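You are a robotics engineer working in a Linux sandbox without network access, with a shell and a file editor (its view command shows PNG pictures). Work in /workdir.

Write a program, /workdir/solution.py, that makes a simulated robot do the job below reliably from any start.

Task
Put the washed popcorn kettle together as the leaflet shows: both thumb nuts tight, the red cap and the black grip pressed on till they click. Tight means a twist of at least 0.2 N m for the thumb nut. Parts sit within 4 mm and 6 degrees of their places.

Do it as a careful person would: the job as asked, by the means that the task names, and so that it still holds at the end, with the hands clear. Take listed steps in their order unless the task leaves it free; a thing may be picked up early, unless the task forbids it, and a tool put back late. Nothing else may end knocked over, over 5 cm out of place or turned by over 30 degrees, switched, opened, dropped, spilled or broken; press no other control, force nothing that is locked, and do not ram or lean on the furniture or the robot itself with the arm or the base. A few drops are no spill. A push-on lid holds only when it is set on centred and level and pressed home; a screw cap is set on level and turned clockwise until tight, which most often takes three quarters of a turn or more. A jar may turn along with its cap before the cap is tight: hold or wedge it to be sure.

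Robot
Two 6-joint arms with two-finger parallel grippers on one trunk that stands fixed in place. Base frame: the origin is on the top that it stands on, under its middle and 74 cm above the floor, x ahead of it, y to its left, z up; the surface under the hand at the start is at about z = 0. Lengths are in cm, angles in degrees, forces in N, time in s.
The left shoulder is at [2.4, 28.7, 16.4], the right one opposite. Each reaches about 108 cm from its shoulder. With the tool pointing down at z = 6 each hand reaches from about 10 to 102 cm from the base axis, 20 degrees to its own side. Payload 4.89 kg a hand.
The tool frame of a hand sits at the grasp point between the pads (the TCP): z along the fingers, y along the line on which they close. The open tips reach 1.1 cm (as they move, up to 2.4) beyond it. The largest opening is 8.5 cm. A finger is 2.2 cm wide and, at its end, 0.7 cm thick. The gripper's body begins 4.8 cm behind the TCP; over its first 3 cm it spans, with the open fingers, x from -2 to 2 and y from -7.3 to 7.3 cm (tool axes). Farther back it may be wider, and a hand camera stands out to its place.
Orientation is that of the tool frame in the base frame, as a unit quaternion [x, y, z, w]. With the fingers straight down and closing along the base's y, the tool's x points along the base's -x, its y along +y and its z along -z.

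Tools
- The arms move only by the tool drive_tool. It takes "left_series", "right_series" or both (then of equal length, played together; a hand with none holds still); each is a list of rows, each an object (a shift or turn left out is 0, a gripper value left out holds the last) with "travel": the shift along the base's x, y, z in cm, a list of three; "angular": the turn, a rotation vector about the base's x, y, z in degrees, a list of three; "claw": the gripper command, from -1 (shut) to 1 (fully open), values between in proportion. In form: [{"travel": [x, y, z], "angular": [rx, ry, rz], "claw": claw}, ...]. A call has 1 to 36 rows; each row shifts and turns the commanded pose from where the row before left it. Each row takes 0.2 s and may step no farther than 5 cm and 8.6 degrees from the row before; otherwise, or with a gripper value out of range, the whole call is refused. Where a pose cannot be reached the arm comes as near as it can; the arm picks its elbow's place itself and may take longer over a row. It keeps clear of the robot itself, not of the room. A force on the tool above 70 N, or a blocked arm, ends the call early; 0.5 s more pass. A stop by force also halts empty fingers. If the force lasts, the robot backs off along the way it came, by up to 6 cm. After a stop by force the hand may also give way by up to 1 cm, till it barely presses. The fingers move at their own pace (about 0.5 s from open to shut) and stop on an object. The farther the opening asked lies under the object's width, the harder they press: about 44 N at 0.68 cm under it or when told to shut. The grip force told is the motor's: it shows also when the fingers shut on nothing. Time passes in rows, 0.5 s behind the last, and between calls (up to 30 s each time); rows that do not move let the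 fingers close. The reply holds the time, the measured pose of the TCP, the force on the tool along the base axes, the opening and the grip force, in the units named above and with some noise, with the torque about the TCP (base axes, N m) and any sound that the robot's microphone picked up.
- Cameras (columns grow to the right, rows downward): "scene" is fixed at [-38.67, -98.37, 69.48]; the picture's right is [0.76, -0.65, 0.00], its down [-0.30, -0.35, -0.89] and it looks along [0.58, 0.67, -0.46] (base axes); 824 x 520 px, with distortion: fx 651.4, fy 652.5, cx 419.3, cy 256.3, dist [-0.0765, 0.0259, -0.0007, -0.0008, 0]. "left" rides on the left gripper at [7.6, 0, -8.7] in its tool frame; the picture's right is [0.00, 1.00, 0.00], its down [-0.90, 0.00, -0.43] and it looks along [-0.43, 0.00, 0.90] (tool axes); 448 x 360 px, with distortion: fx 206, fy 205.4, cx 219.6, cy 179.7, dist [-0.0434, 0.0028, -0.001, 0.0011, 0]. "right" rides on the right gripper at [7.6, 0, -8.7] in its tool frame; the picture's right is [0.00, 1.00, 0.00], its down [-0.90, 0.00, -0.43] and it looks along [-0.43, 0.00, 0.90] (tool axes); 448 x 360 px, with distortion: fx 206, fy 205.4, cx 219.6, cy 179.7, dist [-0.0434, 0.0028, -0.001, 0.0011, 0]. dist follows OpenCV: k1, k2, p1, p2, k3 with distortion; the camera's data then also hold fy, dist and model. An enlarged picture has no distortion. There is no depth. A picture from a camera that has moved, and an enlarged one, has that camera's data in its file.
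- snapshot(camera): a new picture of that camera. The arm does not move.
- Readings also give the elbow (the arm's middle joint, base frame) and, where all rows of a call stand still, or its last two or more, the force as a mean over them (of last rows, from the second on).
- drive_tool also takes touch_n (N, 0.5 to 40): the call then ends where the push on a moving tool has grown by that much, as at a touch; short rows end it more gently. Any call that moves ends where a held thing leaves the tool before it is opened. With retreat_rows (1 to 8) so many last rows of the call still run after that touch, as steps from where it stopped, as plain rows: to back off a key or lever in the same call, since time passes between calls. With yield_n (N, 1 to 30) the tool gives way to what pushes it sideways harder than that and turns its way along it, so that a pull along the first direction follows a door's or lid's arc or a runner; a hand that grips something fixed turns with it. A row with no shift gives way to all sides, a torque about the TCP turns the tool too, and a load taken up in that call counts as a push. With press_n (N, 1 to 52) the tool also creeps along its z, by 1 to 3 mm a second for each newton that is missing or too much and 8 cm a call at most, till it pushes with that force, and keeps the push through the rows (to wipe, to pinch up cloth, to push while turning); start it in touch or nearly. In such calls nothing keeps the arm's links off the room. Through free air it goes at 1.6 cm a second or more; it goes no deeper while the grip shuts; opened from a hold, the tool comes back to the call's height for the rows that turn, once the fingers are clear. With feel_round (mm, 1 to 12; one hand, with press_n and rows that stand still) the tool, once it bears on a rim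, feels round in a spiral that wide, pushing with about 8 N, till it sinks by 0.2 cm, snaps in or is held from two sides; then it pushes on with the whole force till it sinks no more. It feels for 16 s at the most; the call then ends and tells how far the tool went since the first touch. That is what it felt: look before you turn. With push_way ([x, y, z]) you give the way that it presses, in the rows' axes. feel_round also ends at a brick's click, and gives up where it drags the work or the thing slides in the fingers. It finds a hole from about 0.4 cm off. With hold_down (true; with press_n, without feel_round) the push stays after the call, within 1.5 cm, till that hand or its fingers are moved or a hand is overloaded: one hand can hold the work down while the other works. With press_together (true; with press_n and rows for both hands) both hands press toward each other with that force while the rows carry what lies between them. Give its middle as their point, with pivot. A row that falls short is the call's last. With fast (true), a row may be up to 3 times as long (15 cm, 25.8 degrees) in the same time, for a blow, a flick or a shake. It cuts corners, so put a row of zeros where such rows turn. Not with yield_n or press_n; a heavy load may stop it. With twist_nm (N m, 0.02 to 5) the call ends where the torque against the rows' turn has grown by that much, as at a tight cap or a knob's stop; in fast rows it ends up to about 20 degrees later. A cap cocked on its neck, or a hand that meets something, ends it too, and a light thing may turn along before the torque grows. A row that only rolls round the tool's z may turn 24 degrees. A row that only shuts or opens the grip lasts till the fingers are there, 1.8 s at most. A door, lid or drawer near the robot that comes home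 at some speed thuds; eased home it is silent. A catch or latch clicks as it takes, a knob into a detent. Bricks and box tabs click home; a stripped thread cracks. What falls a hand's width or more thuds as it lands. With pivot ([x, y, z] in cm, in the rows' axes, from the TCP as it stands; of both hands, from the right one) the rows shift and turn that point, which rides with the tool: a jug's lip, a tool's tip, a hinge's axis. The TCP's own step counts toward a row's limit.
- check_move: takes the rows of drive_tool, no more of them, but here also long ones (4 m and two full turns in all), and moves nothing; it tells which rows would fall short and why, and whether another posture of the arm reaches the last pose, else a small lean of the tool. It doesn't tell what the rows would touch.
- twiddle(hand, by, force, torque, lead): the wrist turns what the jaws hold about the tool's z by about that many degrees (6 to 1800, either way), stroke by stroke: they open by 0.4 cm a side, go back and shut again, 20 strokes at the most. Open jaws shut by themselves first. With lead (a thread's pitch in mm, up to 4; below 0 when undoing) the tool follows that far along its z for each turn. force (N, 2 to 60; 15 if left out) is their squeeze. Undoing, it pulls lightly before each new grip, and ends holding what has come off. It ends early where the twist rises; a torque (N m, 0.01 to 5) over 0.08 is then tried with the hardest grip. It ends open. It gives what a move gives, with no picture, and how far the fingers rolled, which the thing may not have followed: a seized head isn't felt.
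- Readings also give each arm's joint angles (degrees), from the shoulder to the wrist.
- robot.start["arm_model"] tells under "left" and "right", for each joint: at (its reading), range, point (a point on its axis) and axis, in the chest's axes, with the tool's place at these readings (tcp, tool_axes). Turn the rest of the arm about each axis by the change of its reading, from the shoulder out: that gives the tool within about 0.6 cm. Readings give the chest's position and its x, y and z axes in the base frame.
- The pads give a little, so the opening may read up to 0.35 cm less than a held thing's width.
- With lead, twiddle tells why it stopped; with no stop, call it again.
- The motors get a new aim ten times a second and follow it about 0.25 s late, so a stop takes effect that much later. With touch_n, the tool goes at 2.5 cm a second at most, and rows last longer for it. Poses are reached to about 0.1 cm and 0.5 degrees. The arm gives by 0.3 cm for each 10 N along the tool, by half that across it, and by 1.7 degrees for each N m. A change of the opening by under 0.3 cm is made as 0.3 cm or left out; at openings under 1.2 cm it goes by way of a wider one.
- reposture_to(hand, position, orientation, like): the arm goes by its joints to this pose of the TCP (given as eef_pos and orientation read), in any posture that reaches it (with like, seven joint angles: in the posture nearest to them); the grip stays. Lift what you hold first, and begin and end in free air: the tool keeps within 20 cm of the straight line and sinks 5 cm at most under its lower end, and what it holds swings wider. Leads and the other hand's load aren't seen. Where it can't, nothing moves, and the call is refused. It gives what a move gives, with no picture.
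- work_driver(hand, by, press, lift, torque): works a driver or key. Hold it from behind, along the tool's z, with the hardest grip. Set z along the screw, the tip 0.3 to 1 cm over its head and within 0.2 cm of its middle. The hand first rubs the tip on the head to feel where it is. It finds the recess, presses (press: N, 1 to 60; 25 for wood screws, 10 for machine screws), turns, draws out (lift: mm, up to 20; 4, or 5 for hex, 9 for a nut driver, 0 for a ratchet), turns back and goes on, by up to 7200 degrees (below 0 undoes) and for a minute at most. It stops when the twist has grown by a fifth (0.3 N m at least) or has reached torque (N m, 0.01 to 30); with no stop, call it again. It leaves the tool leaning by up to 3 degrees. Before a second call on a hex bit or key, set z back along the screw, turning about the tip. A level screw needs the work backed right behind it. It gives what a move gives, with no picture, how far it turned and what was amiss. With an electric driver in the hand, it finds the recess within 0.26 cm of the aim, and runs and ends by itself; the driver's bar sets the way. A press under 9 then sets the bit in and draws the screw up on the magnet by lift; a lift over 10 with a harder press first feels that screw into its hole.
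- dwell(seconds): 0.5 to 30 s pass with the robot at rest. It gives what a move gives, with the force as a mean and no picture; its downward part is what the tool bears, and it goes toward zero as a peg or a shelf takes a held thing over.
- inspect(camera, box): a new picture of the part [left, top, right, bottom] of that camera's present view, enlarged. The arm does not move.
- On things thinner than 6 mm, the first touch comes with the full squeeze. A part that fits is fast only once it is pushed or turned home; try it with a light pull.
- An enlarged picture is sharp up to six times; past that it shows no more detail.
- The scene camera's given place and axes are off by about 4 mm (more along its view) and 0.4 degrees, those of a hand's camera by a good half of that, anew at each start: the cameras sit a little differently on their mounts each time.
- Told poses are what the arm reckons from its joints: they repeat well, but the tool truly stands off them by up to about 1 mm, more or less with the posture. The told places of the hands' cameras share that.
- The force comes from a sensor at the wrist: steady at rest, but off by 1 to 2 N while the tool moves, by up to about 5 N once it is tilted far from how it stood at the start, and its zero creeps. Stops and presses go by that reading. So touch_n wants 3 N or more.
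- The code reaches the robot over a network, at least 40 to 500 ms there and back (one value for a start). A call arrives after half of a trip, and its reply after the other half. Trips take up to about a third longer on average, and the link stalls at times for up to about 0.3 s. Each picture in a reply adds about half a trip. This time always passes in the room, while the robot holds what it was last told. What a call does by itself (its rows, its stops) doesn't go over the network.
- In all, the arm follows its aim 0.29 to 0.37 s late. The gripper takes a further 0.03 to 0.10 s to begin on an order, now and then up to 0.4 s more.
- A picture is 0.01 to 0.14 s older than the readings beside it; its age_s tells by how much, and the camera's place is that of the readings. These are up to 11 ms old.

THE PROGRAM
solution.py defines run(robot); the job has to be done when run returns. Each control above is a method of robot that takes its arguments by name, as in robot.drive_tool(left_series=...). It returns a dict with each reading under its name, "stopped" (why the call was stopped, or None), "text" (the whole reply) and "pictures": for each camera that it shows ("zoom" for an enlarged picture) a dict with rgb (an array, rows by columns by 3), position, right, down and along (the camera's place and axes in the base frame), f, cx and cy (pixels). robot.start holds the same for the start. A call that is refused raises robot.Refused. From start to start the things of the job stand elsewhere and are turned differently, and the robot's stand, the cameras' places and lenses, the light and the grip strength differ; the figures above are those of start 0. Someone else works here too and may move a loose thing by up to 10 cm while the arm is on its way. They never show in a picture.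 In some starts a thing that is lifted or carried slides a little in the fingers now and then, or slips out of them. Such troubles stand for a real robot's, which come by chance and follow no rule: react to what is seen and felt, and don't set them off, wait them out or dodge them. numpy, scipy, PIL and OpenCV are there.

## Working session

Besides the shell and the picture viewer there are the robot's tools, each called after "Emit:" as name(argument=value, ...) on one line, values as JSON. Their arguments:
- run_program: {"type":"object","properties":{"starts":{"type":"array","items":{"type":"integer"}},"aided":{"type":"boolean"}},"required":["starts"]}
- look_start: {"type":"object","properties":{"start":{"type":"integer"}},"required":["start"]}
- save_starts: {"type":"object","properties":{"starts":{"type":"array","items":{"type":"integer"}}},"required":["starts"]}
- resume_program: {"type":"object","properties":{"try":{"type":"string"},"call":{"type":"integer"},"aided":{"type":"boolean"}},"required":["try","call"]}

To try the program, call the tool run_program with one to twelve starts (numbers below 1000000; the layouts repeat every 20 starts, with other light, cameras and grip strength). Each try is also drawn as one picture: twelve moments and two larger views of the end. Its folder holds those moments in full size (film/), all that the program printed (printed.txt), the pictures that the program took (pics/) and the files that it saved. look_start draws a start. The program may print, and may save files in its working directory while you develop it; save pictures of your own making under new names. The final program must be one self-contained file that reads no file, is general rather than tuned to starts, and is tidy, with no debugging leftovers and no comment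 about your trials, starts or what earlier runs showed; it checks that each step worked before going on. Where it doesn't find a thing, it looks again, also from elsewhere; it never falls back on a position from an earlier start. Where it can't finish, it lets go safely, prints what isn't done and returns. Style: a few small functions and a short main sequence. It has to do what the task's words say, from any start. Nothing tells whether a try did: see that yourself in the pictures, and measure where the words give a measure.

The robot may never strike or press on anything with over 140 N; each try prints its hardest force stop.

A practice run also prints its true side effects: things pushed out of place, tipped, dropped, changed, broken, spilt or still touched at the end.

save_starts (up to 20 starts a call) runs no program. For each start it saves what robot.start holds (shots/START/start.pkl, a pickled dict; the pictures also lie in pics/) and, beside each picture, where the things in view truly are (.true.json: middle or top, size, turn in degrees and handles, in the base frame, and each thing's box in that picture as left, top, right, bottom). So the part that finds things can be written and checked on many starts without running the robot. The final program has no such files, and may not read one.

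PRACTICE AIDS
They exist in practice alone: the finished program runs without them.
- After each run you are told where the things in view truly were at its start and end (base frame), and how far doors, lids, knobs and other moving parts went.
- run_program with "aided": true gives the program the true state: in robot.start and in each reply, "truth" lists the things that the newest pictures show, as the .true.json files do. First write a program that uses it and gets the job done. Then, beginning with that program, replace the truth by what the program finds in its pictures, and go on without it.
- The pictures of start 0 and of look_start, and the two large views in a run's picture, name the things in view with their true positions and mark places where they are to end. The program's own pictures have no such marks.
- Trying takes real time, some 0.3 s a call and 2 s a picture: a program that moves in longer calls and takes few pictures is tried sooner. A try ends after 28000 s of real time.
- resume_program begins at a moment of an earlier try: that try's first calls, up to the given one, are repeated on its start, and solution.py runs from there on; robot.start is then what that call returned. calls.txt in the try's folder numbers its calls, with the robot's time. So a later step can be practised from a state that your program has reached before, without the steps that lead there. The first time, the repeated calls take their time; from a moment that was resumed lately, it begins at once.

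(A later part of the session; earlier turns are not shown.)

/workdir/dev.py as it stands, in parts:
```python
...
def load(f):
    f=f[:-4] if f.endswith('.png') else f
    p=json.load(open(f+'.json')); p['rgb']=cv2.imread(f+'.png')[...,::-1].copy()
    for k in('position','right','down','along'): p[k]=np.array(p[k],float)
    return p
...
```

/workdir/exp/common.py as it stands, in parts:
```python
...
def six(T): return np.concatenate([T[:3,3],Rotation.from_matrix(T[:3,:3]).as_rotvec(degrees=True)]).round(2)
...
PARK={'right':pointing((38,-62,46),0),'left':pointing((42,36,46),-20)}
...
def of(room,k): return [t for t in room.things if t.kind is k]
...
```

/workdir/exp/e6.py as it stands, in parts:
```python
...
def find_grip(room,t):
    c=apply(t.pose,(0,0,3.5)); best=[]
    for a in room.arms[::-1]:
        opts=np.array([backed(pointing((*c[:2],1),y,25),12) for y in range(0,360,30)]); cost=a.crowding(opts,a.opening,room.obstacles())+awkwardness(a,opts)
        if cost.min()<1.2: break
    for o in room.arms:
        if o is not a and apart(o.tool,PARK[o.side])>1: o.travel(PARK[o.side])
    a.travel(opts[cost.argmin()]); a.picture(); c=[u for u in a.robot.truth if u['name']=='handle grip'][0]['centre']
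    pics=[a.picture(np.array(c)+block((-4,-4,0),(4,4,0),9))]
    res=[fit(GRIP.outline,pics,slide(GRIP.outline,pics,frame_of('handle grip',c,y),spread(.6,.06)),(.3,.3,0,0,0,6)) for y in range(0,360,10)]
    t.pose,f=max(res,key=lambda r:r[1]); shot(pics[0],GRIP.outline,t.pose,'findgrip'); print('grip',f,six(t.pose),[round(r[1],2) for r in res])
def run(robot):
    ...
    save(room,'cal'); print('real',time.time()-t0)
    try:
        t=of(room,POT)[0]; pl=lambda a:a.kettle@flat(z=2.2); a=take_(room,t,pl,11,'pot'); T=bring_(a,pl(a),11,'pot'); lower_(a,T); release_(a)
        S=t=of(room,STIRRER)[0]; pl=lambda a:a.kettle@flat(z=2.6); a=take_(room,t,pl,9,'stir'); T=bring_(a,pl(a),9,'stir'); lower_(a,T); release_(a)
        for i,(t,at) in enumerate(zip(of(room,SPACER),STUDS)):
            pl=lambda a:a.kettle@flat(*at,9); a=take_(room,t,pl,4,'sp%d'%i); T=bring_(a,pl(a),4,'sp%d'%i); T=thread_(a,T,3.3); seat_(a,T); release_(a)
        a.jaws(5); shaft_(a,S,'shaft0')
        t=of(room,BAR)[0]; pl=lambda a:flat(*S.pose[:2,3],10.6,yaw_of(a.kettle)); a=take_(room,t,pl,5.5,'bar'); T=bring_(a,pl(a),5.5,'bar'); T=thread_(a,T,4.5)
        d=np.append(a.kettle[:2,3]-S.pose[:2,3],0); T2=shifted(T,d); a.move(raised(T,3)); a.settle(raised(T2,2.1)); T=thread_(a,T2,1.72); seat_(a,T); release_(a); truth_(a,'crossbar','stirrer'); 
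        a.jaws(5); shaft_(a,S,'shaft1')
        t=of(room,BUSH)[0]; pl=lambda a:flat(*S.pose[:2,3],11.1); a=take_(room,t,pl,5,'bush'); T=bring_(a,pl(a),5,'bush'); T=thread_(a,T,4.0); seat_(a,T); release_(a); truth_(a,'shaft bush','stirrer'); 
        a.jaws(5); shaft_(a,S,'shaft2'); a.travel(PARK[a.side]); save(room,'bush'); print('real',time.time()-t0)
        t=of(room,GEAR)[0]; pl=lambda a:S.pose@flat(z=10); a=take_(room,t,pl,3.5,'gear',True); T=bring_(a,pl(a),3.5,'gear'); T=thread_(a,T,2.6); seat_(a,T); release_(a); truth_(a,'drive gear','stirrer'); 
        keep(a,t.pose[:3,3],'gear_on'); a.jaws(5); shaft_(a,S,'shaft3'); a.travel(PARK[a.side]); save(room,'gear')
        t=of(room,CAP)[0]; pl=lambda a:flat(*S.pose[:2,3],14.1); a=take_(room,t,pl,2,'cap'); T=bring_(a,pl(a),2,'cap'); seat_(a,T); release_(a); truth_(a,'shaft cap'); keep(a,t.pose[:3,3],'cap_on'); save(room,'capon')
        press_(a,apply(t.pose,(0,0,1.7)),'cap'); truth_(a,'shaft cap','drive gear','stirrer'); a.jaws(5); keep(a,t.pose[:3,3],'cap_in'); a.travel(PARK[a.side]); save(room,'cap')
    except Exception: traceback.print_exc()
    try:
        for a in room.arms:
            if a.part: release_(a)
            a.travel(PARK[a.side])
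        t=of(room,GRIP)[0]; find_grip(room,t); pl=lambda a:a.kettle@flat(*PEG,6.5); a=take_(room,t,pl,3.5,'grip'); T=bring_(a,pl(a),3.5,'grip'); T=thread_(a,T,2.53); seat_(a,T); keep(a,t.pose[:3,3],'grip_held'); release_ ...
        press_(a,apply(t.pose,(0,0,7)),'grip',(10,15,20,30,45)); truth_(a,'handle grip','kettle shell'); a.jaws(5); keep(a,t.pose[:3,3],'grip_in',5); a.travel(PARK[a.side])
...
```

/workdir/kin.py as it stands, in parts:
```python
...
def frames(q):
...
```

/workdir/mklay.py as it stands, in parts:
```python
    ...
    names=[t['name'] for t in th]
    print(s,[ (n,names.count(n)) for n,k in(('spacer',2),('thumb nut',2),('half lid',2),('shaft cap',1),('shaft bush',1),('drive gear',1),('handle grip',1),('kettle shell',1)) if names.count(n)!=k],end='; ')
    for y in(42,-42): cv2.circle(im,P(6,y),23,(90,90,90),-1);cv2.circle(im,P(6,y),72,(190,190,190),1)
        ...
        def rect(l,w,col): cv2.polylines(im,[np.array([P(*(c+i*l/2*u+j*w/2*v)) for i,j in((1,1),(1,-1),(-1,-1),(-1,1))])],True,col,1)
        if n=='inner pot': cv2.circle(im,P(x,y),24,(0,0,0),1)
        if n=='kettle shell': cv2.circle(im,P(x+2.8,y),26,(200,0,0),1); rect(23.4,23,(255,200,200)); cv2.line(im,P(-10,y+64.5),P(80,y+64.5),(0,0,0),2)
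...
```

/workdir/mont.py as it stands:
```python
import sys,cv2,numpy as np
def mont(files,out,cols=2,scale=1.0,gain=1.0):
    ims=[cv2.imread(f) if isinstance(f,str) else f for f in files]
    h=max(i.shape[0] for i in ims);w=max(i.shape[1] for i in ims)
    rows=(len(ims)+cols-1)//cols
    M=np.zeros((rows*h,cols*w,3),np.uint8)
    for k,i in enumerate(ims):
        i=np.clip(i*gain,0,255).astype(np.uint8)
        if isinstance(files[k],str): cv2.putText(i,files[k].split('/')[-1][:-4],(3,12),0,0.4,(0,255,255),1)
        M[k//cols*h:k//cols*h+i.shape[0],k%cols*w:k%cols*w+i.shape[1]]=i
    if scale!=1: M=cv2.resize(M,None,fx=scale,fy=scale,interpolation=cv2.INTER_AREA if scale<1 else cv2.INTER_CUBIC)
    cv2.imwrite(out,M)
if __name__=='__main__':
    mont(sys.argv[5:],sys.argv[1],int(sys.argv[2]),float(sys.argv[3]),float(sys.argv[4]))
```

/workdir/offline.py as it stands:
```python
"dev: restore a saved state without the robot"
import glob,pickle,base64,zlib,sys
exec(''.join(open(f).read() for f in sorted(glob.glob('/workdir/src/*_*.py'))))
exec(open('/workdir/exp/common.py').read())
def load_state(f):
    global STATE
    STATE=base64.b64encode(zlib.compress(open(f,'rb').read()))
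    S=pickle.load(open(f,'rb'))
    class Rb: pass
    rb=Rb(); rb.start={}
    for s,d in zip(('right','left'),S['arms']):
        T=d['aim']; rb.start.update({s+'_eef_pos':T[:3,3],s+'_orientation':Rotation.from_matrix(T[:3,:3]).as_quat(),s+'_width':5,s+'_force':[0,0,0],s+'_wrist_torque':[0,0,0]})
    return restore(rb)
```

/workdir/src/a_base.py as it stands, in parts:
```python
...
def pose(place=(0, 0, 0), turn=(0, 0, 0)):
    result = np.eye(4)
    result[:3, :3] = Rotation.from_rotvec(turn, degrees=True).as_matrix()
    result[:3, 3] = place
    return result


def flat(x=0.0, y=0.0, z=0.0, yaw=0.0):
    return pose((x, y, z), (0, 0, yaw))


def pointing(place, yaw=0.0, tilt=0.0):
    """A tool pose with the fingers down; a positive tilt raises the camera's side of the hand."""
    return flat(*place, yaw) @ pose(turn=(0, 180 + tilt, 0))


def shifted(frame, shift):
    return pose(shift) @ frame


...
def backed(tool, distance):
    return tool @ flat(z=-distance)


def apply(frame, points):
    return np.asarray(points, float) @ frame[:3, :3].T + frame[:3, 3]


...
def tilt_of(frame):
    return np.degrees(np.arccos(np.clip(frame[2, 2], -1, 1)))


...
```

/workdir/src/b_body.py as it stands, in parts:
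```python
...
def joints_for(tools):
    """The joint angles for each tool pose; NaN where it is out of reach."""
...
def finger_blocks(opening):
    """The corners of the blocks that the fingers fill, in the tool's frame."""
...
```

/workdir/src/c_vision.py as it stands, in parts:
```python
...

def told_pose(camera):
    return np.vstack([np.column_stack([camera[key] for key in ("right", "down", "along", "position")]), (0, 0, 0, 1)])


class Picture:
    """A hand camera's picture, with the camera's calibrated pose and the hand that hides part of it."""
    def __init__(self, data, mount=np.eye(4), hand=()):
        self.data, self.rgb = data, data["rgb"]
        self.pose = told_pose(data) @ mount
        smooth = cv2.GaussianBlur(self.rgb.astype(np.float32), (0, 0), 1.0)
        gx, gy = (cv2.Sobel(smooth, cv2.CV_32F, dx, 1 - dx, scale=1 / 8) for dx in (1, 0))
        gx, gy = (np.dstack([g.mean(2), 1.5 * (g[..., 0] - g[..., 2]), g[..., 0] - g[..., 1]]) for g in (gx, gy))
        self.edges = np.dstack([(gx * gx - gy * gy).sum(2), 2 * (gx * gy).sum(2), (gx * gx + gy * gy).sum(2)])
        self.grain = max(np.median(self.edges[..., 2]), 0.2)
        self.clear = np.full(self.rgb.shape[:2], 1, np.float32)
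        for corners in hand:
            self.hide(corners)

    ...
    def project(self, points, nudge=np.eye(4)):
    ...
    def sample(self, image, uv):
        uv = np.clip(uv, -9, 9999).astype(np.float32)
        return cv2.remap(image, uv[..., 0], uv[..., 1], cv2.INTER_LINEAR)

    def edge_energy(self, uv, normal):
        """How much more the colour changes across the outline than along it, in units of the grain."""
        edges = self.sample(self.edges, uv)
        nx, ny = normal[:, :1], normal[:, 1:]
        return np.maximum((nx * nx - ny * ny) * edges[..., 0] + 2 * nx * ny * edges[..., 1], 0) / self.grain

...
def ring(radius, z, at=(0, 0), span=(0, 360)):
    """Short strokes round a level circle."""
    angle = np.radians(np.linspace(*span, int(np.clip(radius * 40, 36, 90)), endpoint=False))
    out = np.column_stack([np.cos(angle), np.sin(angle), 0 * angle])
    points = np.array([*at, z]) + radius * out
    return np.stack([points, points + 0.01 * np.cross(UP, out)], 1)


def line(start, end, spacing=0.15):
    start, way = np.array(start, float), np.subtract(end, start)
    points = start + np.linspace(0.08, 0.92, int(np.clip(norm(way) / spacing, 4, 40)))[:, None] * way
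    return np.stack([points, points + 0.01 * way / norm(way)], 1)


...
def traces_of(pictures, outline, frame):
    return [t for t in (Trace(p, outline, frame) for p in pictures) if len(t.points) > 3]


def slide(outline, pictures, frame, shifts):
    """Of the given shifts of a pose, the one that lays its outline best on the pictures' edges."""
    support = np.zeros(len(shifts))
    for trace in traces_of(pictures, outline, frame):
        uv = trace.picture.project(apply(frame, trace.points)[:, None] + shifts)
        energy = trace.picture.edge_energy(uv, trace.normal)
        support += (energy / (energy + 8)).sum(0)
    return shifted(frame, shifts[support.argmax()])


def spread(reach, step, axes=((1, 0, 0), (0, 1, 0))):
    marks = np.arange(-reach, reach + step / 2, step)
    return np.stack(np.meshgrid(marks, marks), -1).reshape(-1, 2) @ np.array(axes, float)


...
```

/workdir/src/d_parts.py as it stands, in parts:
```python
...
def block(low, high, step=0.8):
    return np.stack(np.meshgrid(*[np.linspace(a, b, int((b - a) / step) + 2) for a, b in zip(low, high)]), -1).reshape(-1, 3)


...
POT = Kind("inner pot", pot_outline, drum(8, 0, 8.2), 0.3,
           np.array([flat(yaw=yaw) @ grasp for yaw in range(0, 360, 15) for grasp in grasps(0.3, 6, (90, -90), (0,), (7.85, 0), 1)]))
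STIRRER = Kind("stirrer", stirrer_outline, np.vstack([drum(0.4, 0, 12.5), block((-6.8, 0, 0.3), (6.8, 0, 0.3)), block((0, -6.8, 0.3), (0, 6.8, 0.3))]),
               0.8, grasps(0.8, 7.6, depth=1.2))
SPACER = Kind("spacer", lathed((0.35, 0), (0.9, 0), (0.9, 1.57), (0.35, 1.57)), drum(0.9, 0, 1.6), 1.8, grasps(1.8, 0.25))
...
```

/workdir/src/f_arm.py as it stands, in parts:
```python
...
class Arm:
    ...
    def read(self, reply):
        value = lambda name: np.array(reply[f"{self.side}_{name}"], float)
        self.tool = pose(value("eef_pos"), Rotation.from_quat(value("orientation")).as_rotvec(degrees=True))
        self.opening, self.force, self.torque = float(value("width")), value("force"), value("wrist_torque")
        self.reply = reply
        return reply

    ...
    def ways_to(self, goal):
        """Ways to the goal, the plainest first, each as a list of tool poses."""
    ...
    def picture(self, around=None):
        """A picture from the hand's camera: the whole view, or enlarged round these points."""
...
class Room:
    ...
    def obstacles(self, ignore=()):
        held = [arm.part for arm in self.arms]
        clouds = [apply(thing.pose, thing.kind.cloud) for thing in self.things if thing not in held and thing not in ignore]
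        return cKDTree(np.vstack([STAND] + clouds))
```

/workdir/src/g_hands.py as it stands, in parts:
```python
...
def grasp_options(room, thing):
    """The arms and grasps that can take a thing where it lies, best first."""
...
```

```bash
cd /workdir && cat > /tmp/t3.py <<'EOF'
import pickle,glob,cv2,numpy as np,sys
sys.path.insert(0,'/workdir')
from mont import mont
fs=sorted(glob.glob('runs/00[78]_start*/survey.pkl'),key=lambda f:f.split('start')[1])
ims=[]
for f in fs:
    D=pickle.load(open(f,'rb')); ims.append(D[1]['pictures']['right']['rgb'][...,::-1].copy())
mont(ims,'/tmp/m.png',5,0.8,1.0)
D=pickle.load(open(fs[3],'rb'))
mont([list(d['pictures'].values())[0]['rgb'][...,::-1].copy() for d in D[1:]],'/tmp/m2.png',4,1.0,1.0)
EOF
python3 /tmp/t3.py
```

```text
(no output)
```

View /tmp/m.png

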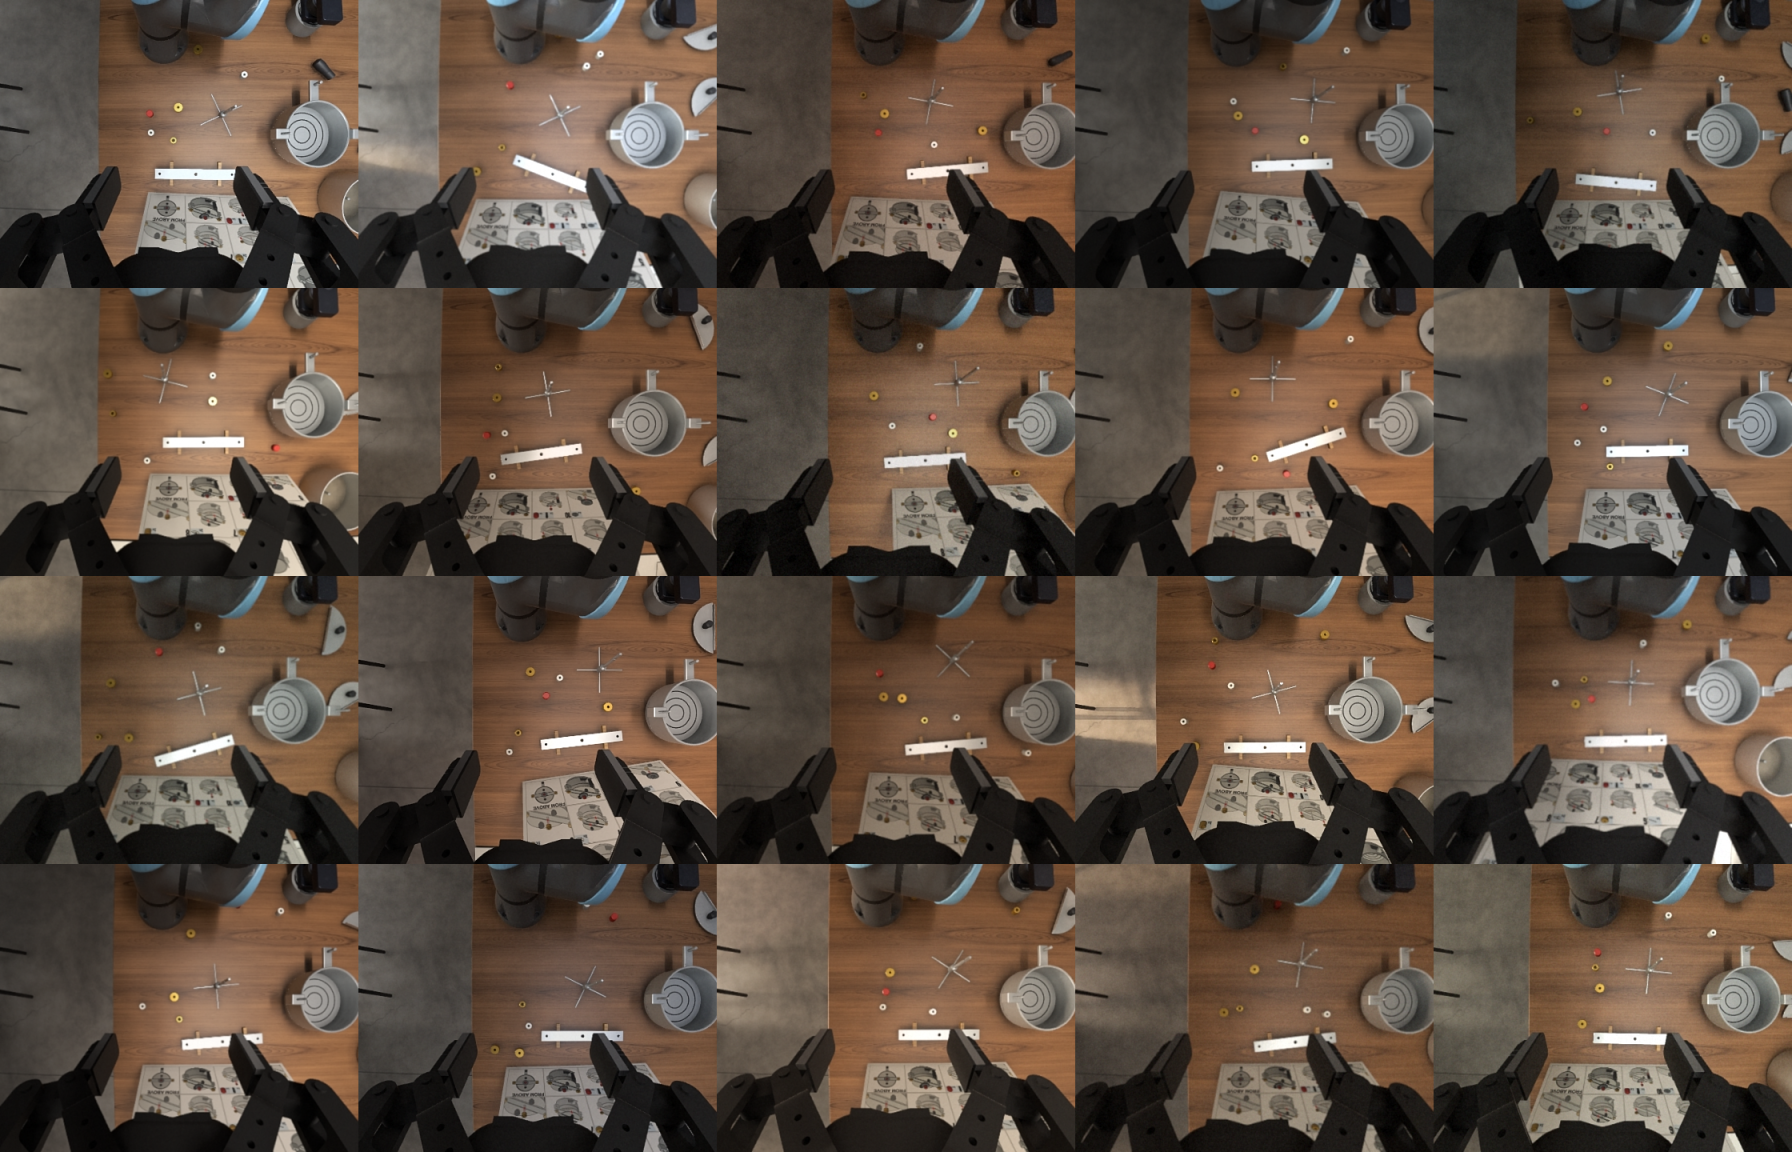

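View /tmp/m2.png

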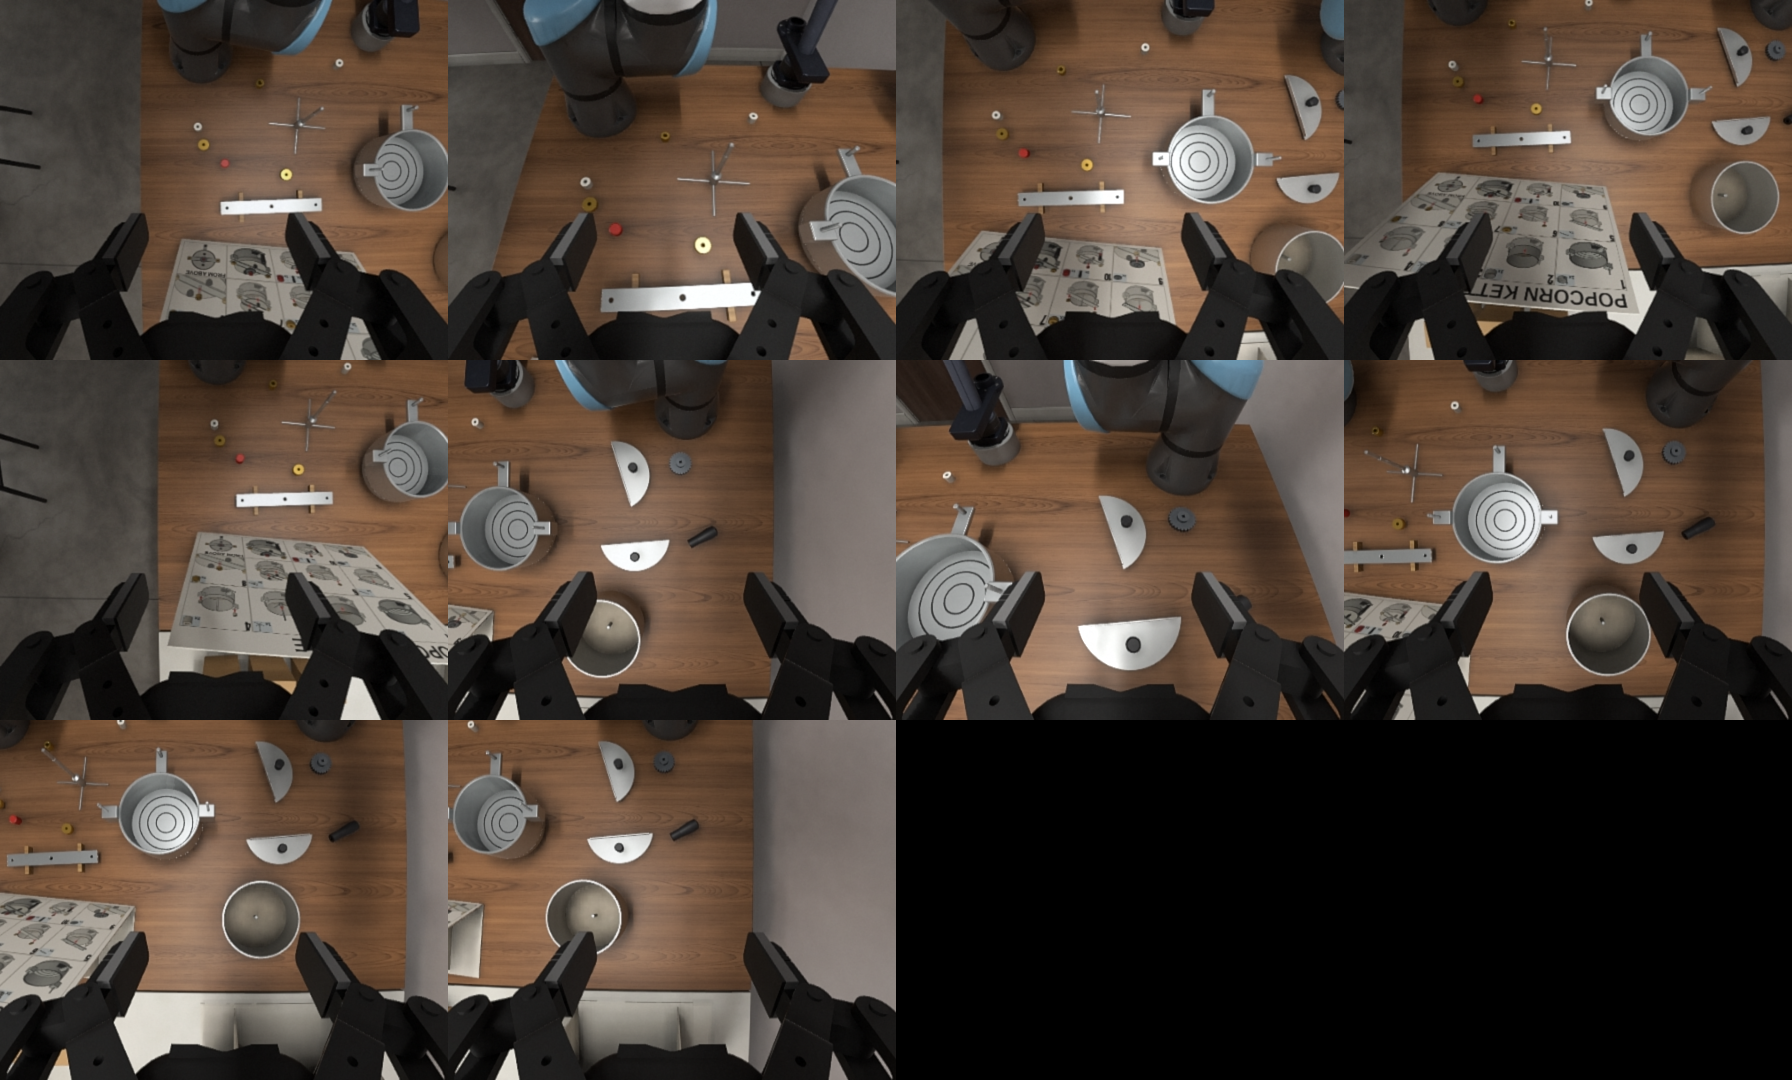

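```bash
cd /workdir && cat > /tmp/t4.py <<'EOF'
exec(open('/workdir/offline.py').read())
room=load_state('/workdir/runs/022_start42/state_cal.pkl'); R,L=room.arms
for a in room.arms: a.tool=a.aim=PARK[a.side]
of(room,POT)[0].pose=L.kettle@flat(z=2.2); of(room,STIRRER)[0].pose=L.kettle@flat(z=2.5)
t=of(room,SPACER)[0]; print(six(t.pose))
t0=time.time(); opts=grasp_options(room,t); print(time.time()-t0,len(opts))
for a,g in opts[:12]: print(a.side,round(180-tilt_of(t.pose@g)),six(t.pose@g),(t.pose@g)[:3,2],joints_for(a.mirror@np.array([t.pose@g,backed(t.pose@g,7)])@a.mirror).round(0).tolist())
a,g=opts[0]; a.opening=4; a.aim=a.tool=pointing((38,5,25),0,0)
ob=room.obstacles(); n=0; t0=time.time()
for i,way in enumerate(a.ways_to(backed(t.pose@g,7))):
    gaps,need=a.gaps(way,a.opening,ob); m=gaps-np.minimum(np.maximum(need,2),np.minimum(gaps[0],gaps[-1])*.9-.1)
    if i<14 or m.min()>=0: print(i,len(way),m.min().round(2),np.unravel_index(m.argmin(),m.shape))
    if i>100: break
print(time.time()-t0, gaps.shape)
EOF
python3 /tmp/t4.py | head -60
```

```text
[  4.2 -26.2   0.    0.    0.  118. ]
0.20483064651489258 64
left 15 [  4.22 -25.77   2.89 121.45 117.29 -15.99] [-0.01 -0.26 -0.97] [[79.0, 33.0, 103.0, 151.0, 87.0, -13.0], [78.0, 25.0, 104.0, 143.0, 87.0, -13.0]]
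left 15 [  4.1  -25.78   2.89 104.4  131.25 -13.74] [ 0.06 -0.25 -0.97] [[81.0, 33.0, 103.0, 151.0, 91.0, 3.0], [81.0, 25.0, 103.0, 143.0, 91.0, 4.0]]
left 15 [  4.   -25.82   2.89  85.89 142.95 -11.31] [ 0.12 -0.23 -0.97] [[82.0, 34.0, 101.0, 149.0, 95.0, 20.0], [83.0, 26.0, 102.0, 142.0, 95.0, 20.0]]
left 15 [  3.91 -25.88   2.89  66.2  152.25  -8.72] [ 0.18 -0.19 -0.97] [[84.0, 35.0, 99.0, 146.0, 99.0, 36.0], [85.0, 27.0, 99.0, 138.0, 99.0, 37.0]]
left 15 [  3.83 -25.97   2.89  45.61 159.07  -6.  ] [ 0.22 -0.14 -0.97] [[85.0, 36.0, 97.0, 141.0, 102.0, 52.0], [86.0, 29.0, 95.0, 133.0, 102.0, 53.0]]
left 15 [  3.79 -26.07   2.89  24.41 163.32  -3.21] [ 0.25 -0.08 -0.97] [[85.0, 37.0, 93.0, 136.0, 104.0, 68.0], [87.0, 31.0, 91.0, 127.0, 104.0, 69.0]]
left 15 [  3.77 -26.18   2.89   2.88 164.98  -0.38] [ 0.26 -0.01 -0.97] [[86.0, 38.0, 90.0, 129.0, 105.0, 84.0], [87.0, 33.0, 86.0, 121.0, 105.0, 85.0]]
left 30 [  3.36 -25.94   2.91  22.2  148.57  -5.95] [ 0.48 -0.15 -0.87] [[91.0, 39.0, 95.0, 143.0, 119.0, 71.0], [94.0, 33.0, 94.0, 134.0, 119.0, 75.0]]
left 30 [   3.35  -26.4     2.91 -169.6   -19.32  -45.44] [ 0.49  0.11 -0.87] [[91.0, 43.0, 81.0, 117.0, 119.0, -74.0], [94.0, 41.0, 75.0, 107.0, 119.0, -71.0]]
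left 30 [  3.33 -26.17   2.91   2.62 149.98  -0.7 ] [ 0.5  -0.02 -0.87] [[91.0, 41.0, 89.0, 130.0, 120.0, 89.0], [94.0, 36.0, 85.0, 120.0, 120.0, 92.0]]
left 30 [  3.33 -26.17   2.91 173.34  -3.03  46.45] [ 0.5  -0.02 -0.87] [[91.0, 41.0, 89.0, 130.0, 120.0, -91.0], [94.0, 36.0, 85.0, 120.0, 120.0, -88.0]]
right 30 [   4.46  -25.36    2.91   91.63 -123.83   24.55] [-0.15 -0.48 -0.87] [[58.0, -14.0, 152.0, 108.0, 98.0, -13.0], [60.0, -17.0, 141.0, 95.0, 97.0, -12.0]]
0 17 -2.51 (np.int64(13), np.int64(57))
1 19 -2.69 (np.int64(14), np.int64(57))
2 20 -2.51 (np.int64(15), np.int64(57))
3 21 -3.82 (np.int64(16), np.int64(57))
4 22 -2.57 (np.int64(16), np.int64(57))
5 24 -4.93 (np.int64(18), np.int64(57))
6 26 -2.74 (np.int64(18), np.int64(57))
7 26 -5.9 (np.int64(19), np.int64(57))
8 28 -3.02 (np.int64(19), np.int64(57))
9 29 -6.99 (np.int64(21), np.int64(31))
10 31 -3.31 (np.int64(21), np.int64(31))
11 32 -8.08 (np.int64(23), np.int64(31))
12 29 -2.96 (np.int64(20), np.int64(57))
13 29 -7.26 (np.int64(21), np.int64(57))
0.8585491180419922 (24, 58)
```

```bash
cd /workdir && cat > devs.py <<'EOF'
"dev: survey data"
exec(open('/workdir/offline.py').read())
from mont import mont
def surveys():
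    for f in sorted(glob.glob('/workdir/runs/00[78]_start*/survey.pkl'),key=lambda f:f.split('start')[1]):
        n=int(f.split('start')[1].split('/')[0]); D=pickle.load(open(f,'rb')); pics=[]
        for d in D[1:]:
            side,p=list(d['pictures'].items())[0]; T=told_pose(p)
            tool=T@inv(LM); pic=Picture(p,np.eye(4),[apply(tool,b) for b in finger_blocks(8.52)]); pic.truth=d['truth']; pic.tool=tool; pic.side=side; pics.append(pic)
        yield n,pics
LM=np.array([[0,-.9026,-.4305,7.6],[1,0,0,0],[0,-.4305,.9026,-8.7],[0,0,0,1]])
EOF
cat > /tmp/t5.py <<'EOF'
exec(open('/workdir/devs.py').read())
import matplotlib; matplotlib.use('Agg'); import matplotlib.pyplot as plt
P={}
for n,pics in surveys():
    for pic in pics:
        L=np.log(cv2.GaussianBlur(pic.rgb.astype(np.float32),(0,0),.6)+4); C=np.dstack([L[...,0]-L[...,1],L[...,1]-L[...,2],L.mean(2)])
        g=block((5,-55,0),(55,45,0),2); uv=pic.project(g)[:,None]; ok=pic.sample(pic.clear,uv)[:,0]>.99; c=pic.sample(C,uv)[ok,0]
        w=c[c[:,0]+c[:,1]>np.median(c[:,0]+c[:,1])]; ref=np.median(w,0)
        P.setdefault('ref',[]).append(ref)
        P.setdefault('all',[]).extend((c-ref)[::8])
        for t in pic.truth:
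            nm=t['name']; c=np.array(t['centre'])
            pts={'spacer':ring(.62,1.6)[::6,0],'thumb nut':ring(.8,1.5)[::6,0],'shaft bush':ring(.68,1.4)[::6,0],'shaft cap':ring(.4,1.7)[::6,0],'drive gear':ring(1.7,.9)[::9,0],'handle grip':ring(.3,2)[::9,0],'half lid':ring(2,.9)[::9,0],'inner pot':ring(7,6)[::9,0],'crossbar':ring(1,1.9)[::9,0]}.get(nm)
            if pts is None: continue
            uv=pic.project(pts+(*c[:2],0))[:,None]; ok=pic.sample(pic.clear,uv)[:,0]>.99
            if ok.all(): P.setdefault(nm,[]).append(np.median(pic.sample(C,uv)[:,0],0)-ref)
print(np.percentile(P.pop('ref'),[0,10,50,90,100],axis=0))
f,ax=plt.subplots(1,2,figsize=(16,8))
for k,v in P.items():
    v=np.array(v); ax[0].plot(v[:,0],v[:,1],'.',label=k,ms=2 if k=='all' else 5); ax[1].plot(v[:,0]+v[:,1],v[:,2],'.',ms=2 if k=='all' else 5)
ax[0].legend(); ax[0].grid(); ax[1].grid(); plt.tight_layout(); plt.savefig('/tmp/m.png',dpi=90)
EOF
python3 /tmp/t5.py
```

```text
Traceback (most recent call last):
  File "/tmp/t5.py", line 2, in <module>
    import matplotlib; matplotlib.use('Agg'); import matplotlib.pyplot as plt
    ^^^^^^^^^^^^^^^^^
ModuleNotFoundError: No module named 'matplotlib'
```

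```bash
cd /workdir && cat >> devs.py <<'EOF'
COL=[(128,128,128),(255,0,0),(0,200,255),(0,140,140),(0,0,255),(255,0,255),(0,0,0),(0,180,0),(200,200,0),(120,60,200),(60,120,200)]
def scatter(P,fx,fy,xr,yr,size=700):
    im=np.full((size,size,3),255,np.uint8); m=lambda x,y:(int((x-xr[0])/(xr[1]-xr[0])*size),int(size-(y-yr[0])/(yr[1]-yr[0])*size))
    for v in np.arange(-5,5,.25):
        cv2.line(im,m(v,yr[0]),m(v,yr[1]),(225,)*3); cv2.line(im,m(xr[0],v),m(xr[1],v),(225,)*3); cv2.putText(im,'%g'%v,(m(v,0)[0],size-3),0,.35,(0,0,0)); cv2.putText(im,'%g'%v,(0,m(0,v)[1]),0,.35,(0,0,0))
    for i,(k,v) in enumerate(P.items()):
        cv2.putText(im,k,(40,15+14*i),0,.45,COL[i%11])
        for c in v: cv2.circle(im,m(fx(c),fy(c)),1 if k=='all' else 2,COL[i%11],-1)
    return im
EOF
sed -i '/matplotlib/d;/plt\./d;/ax\[0\]/d;/^for k,v in P.items/d' /tmp/t5.py; cat >> /tmp/t5.py <<'EOF'
cv2.imwrite('/tmp/m.png',np.hstack([scatter(P,lambda c:c[0],lambda c:c[1],(-.9,1.1),(-.9,1.1)),scatter(P,lambda c:c[0]+c[1],lambda c:c[2],(-1.5,1.2),(-2.2,1.8))]))
EOF
python3 /tmp/t5.py
```

```text
[[0.27 0.24 4.1 ]
 [0.3  0.29 4.28]
 [0.34 0.36 4.45]
 [0.39 0.4  4.61]
 [0.42 0.42 4.76]]
```

View /tmp/m.png

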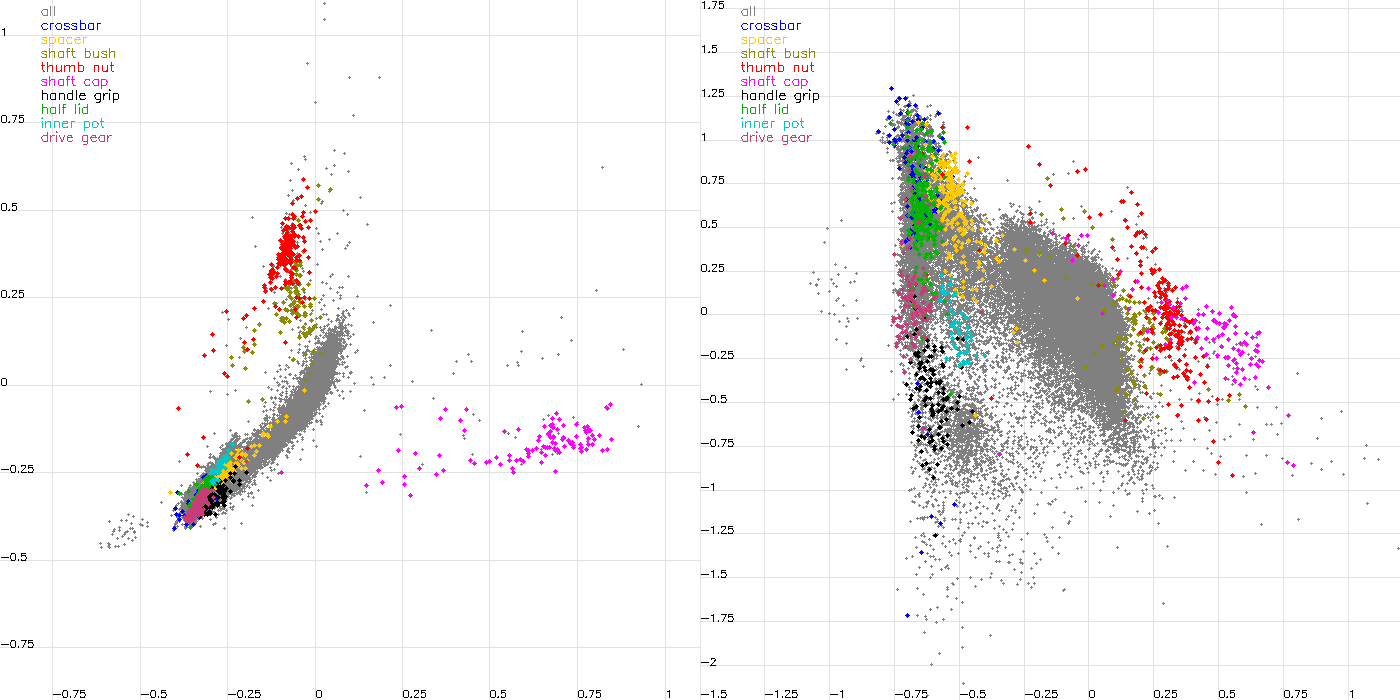

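```bash
cd /workdir && cp -r src src_old && python3 - <<'EOF'
p='src/c_vision.py'; s=open(p).read()
s=s.replace('''def told_pose(camera):''','''WOOD, GREY, BRASS, RED = range(4)


def ramp(value, zero, one):
    return np.clip((value - zero) / (one - zero), 0, 1)


def tints_of(rgb):
    """For each pixel: how much it looks like the table's wood, a colourless thing, brass and red plastic."""
    r, g, b = np.log(cv2.GaussianBlur(rgb.astype(np.float32), (0, 0), 0.6) + 4).transpose(2, 0, 1)
    brass, red = ramp(2 * g - r - b, 0.1, 0.22), ramp(2 * g - r - b, -0.15, -0.35)
    grey = ramp(r - b, 0.42, 0.2) * (1 - brass - red)
    return np.dstack([1 - grey - brass - red, grey, brass, red])


def told_pose(camera):''')
s=s.replace('''        self.clear = np.full''','''        self.tints = tints_of(self.rgb)
        self.clear = np.full''')
s=s.replace('''    def edge_energy(self''','''    def share(self, tint, points):
        """For each row of points: how much of what is in view has this tint, and how much is in view."""
        uv = self.project(points)
        shown = self.sample(self.clear, uv)
        return (self.sample(self.tints, uv)[..., tint] * shown).sum(1) / (shown.sum(1) + 1e-6), shown.mean(1)

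    def edge_energy(self''')
a=s.index('def slide('); b=s.index('def spread(')
s=s[:a]+'''def slide(outline, pictures, frames, shifts):
    """Of the given poses, each with the given shifts, the one that lays the outline best on the pictures' edges."""
    support = np.zeros((len(frames), len(shifts)))
    for row, frame in zip(support, frames):
        traces = traces_of(pictures, outline, frame)
        for trace in traces:
            energy = trace.picture.edge_energy(trace.picture.project(apply(frame, trace.points)[:, None] + shifts), trace.normal)
            row += (energy / (energy + 8)).sum(0) / (20 + sum(len(t.points) for t in traces))
    frame, shift = np.unravel_index(support.argmax(), support.shape)
    return shifted(frames[frame], shifts[shift])


'''+s[b:]
open(p,'w').write(s)
EOF
cat > /tmp/t6.py <<'EOF'
exec(open('/workdir/devs.py').read())
ims=[]
for n,pics in surveys():
    if n%20 in(1,7,13,17):
        for i in (0,2,5):
            p=pics[i]; c=np.array([[40,70,110],[200,200,200],[0,220,255],[0,0,255]]); ims.append((p.tints@c*(.5+.5*p.clear[...,None])).astype(np.uint8))
mont(ims,'/tmp/m.png',4,1.0,1.0)
EOF
python3 /tmp/t6.py
```

```text
(no output)
```

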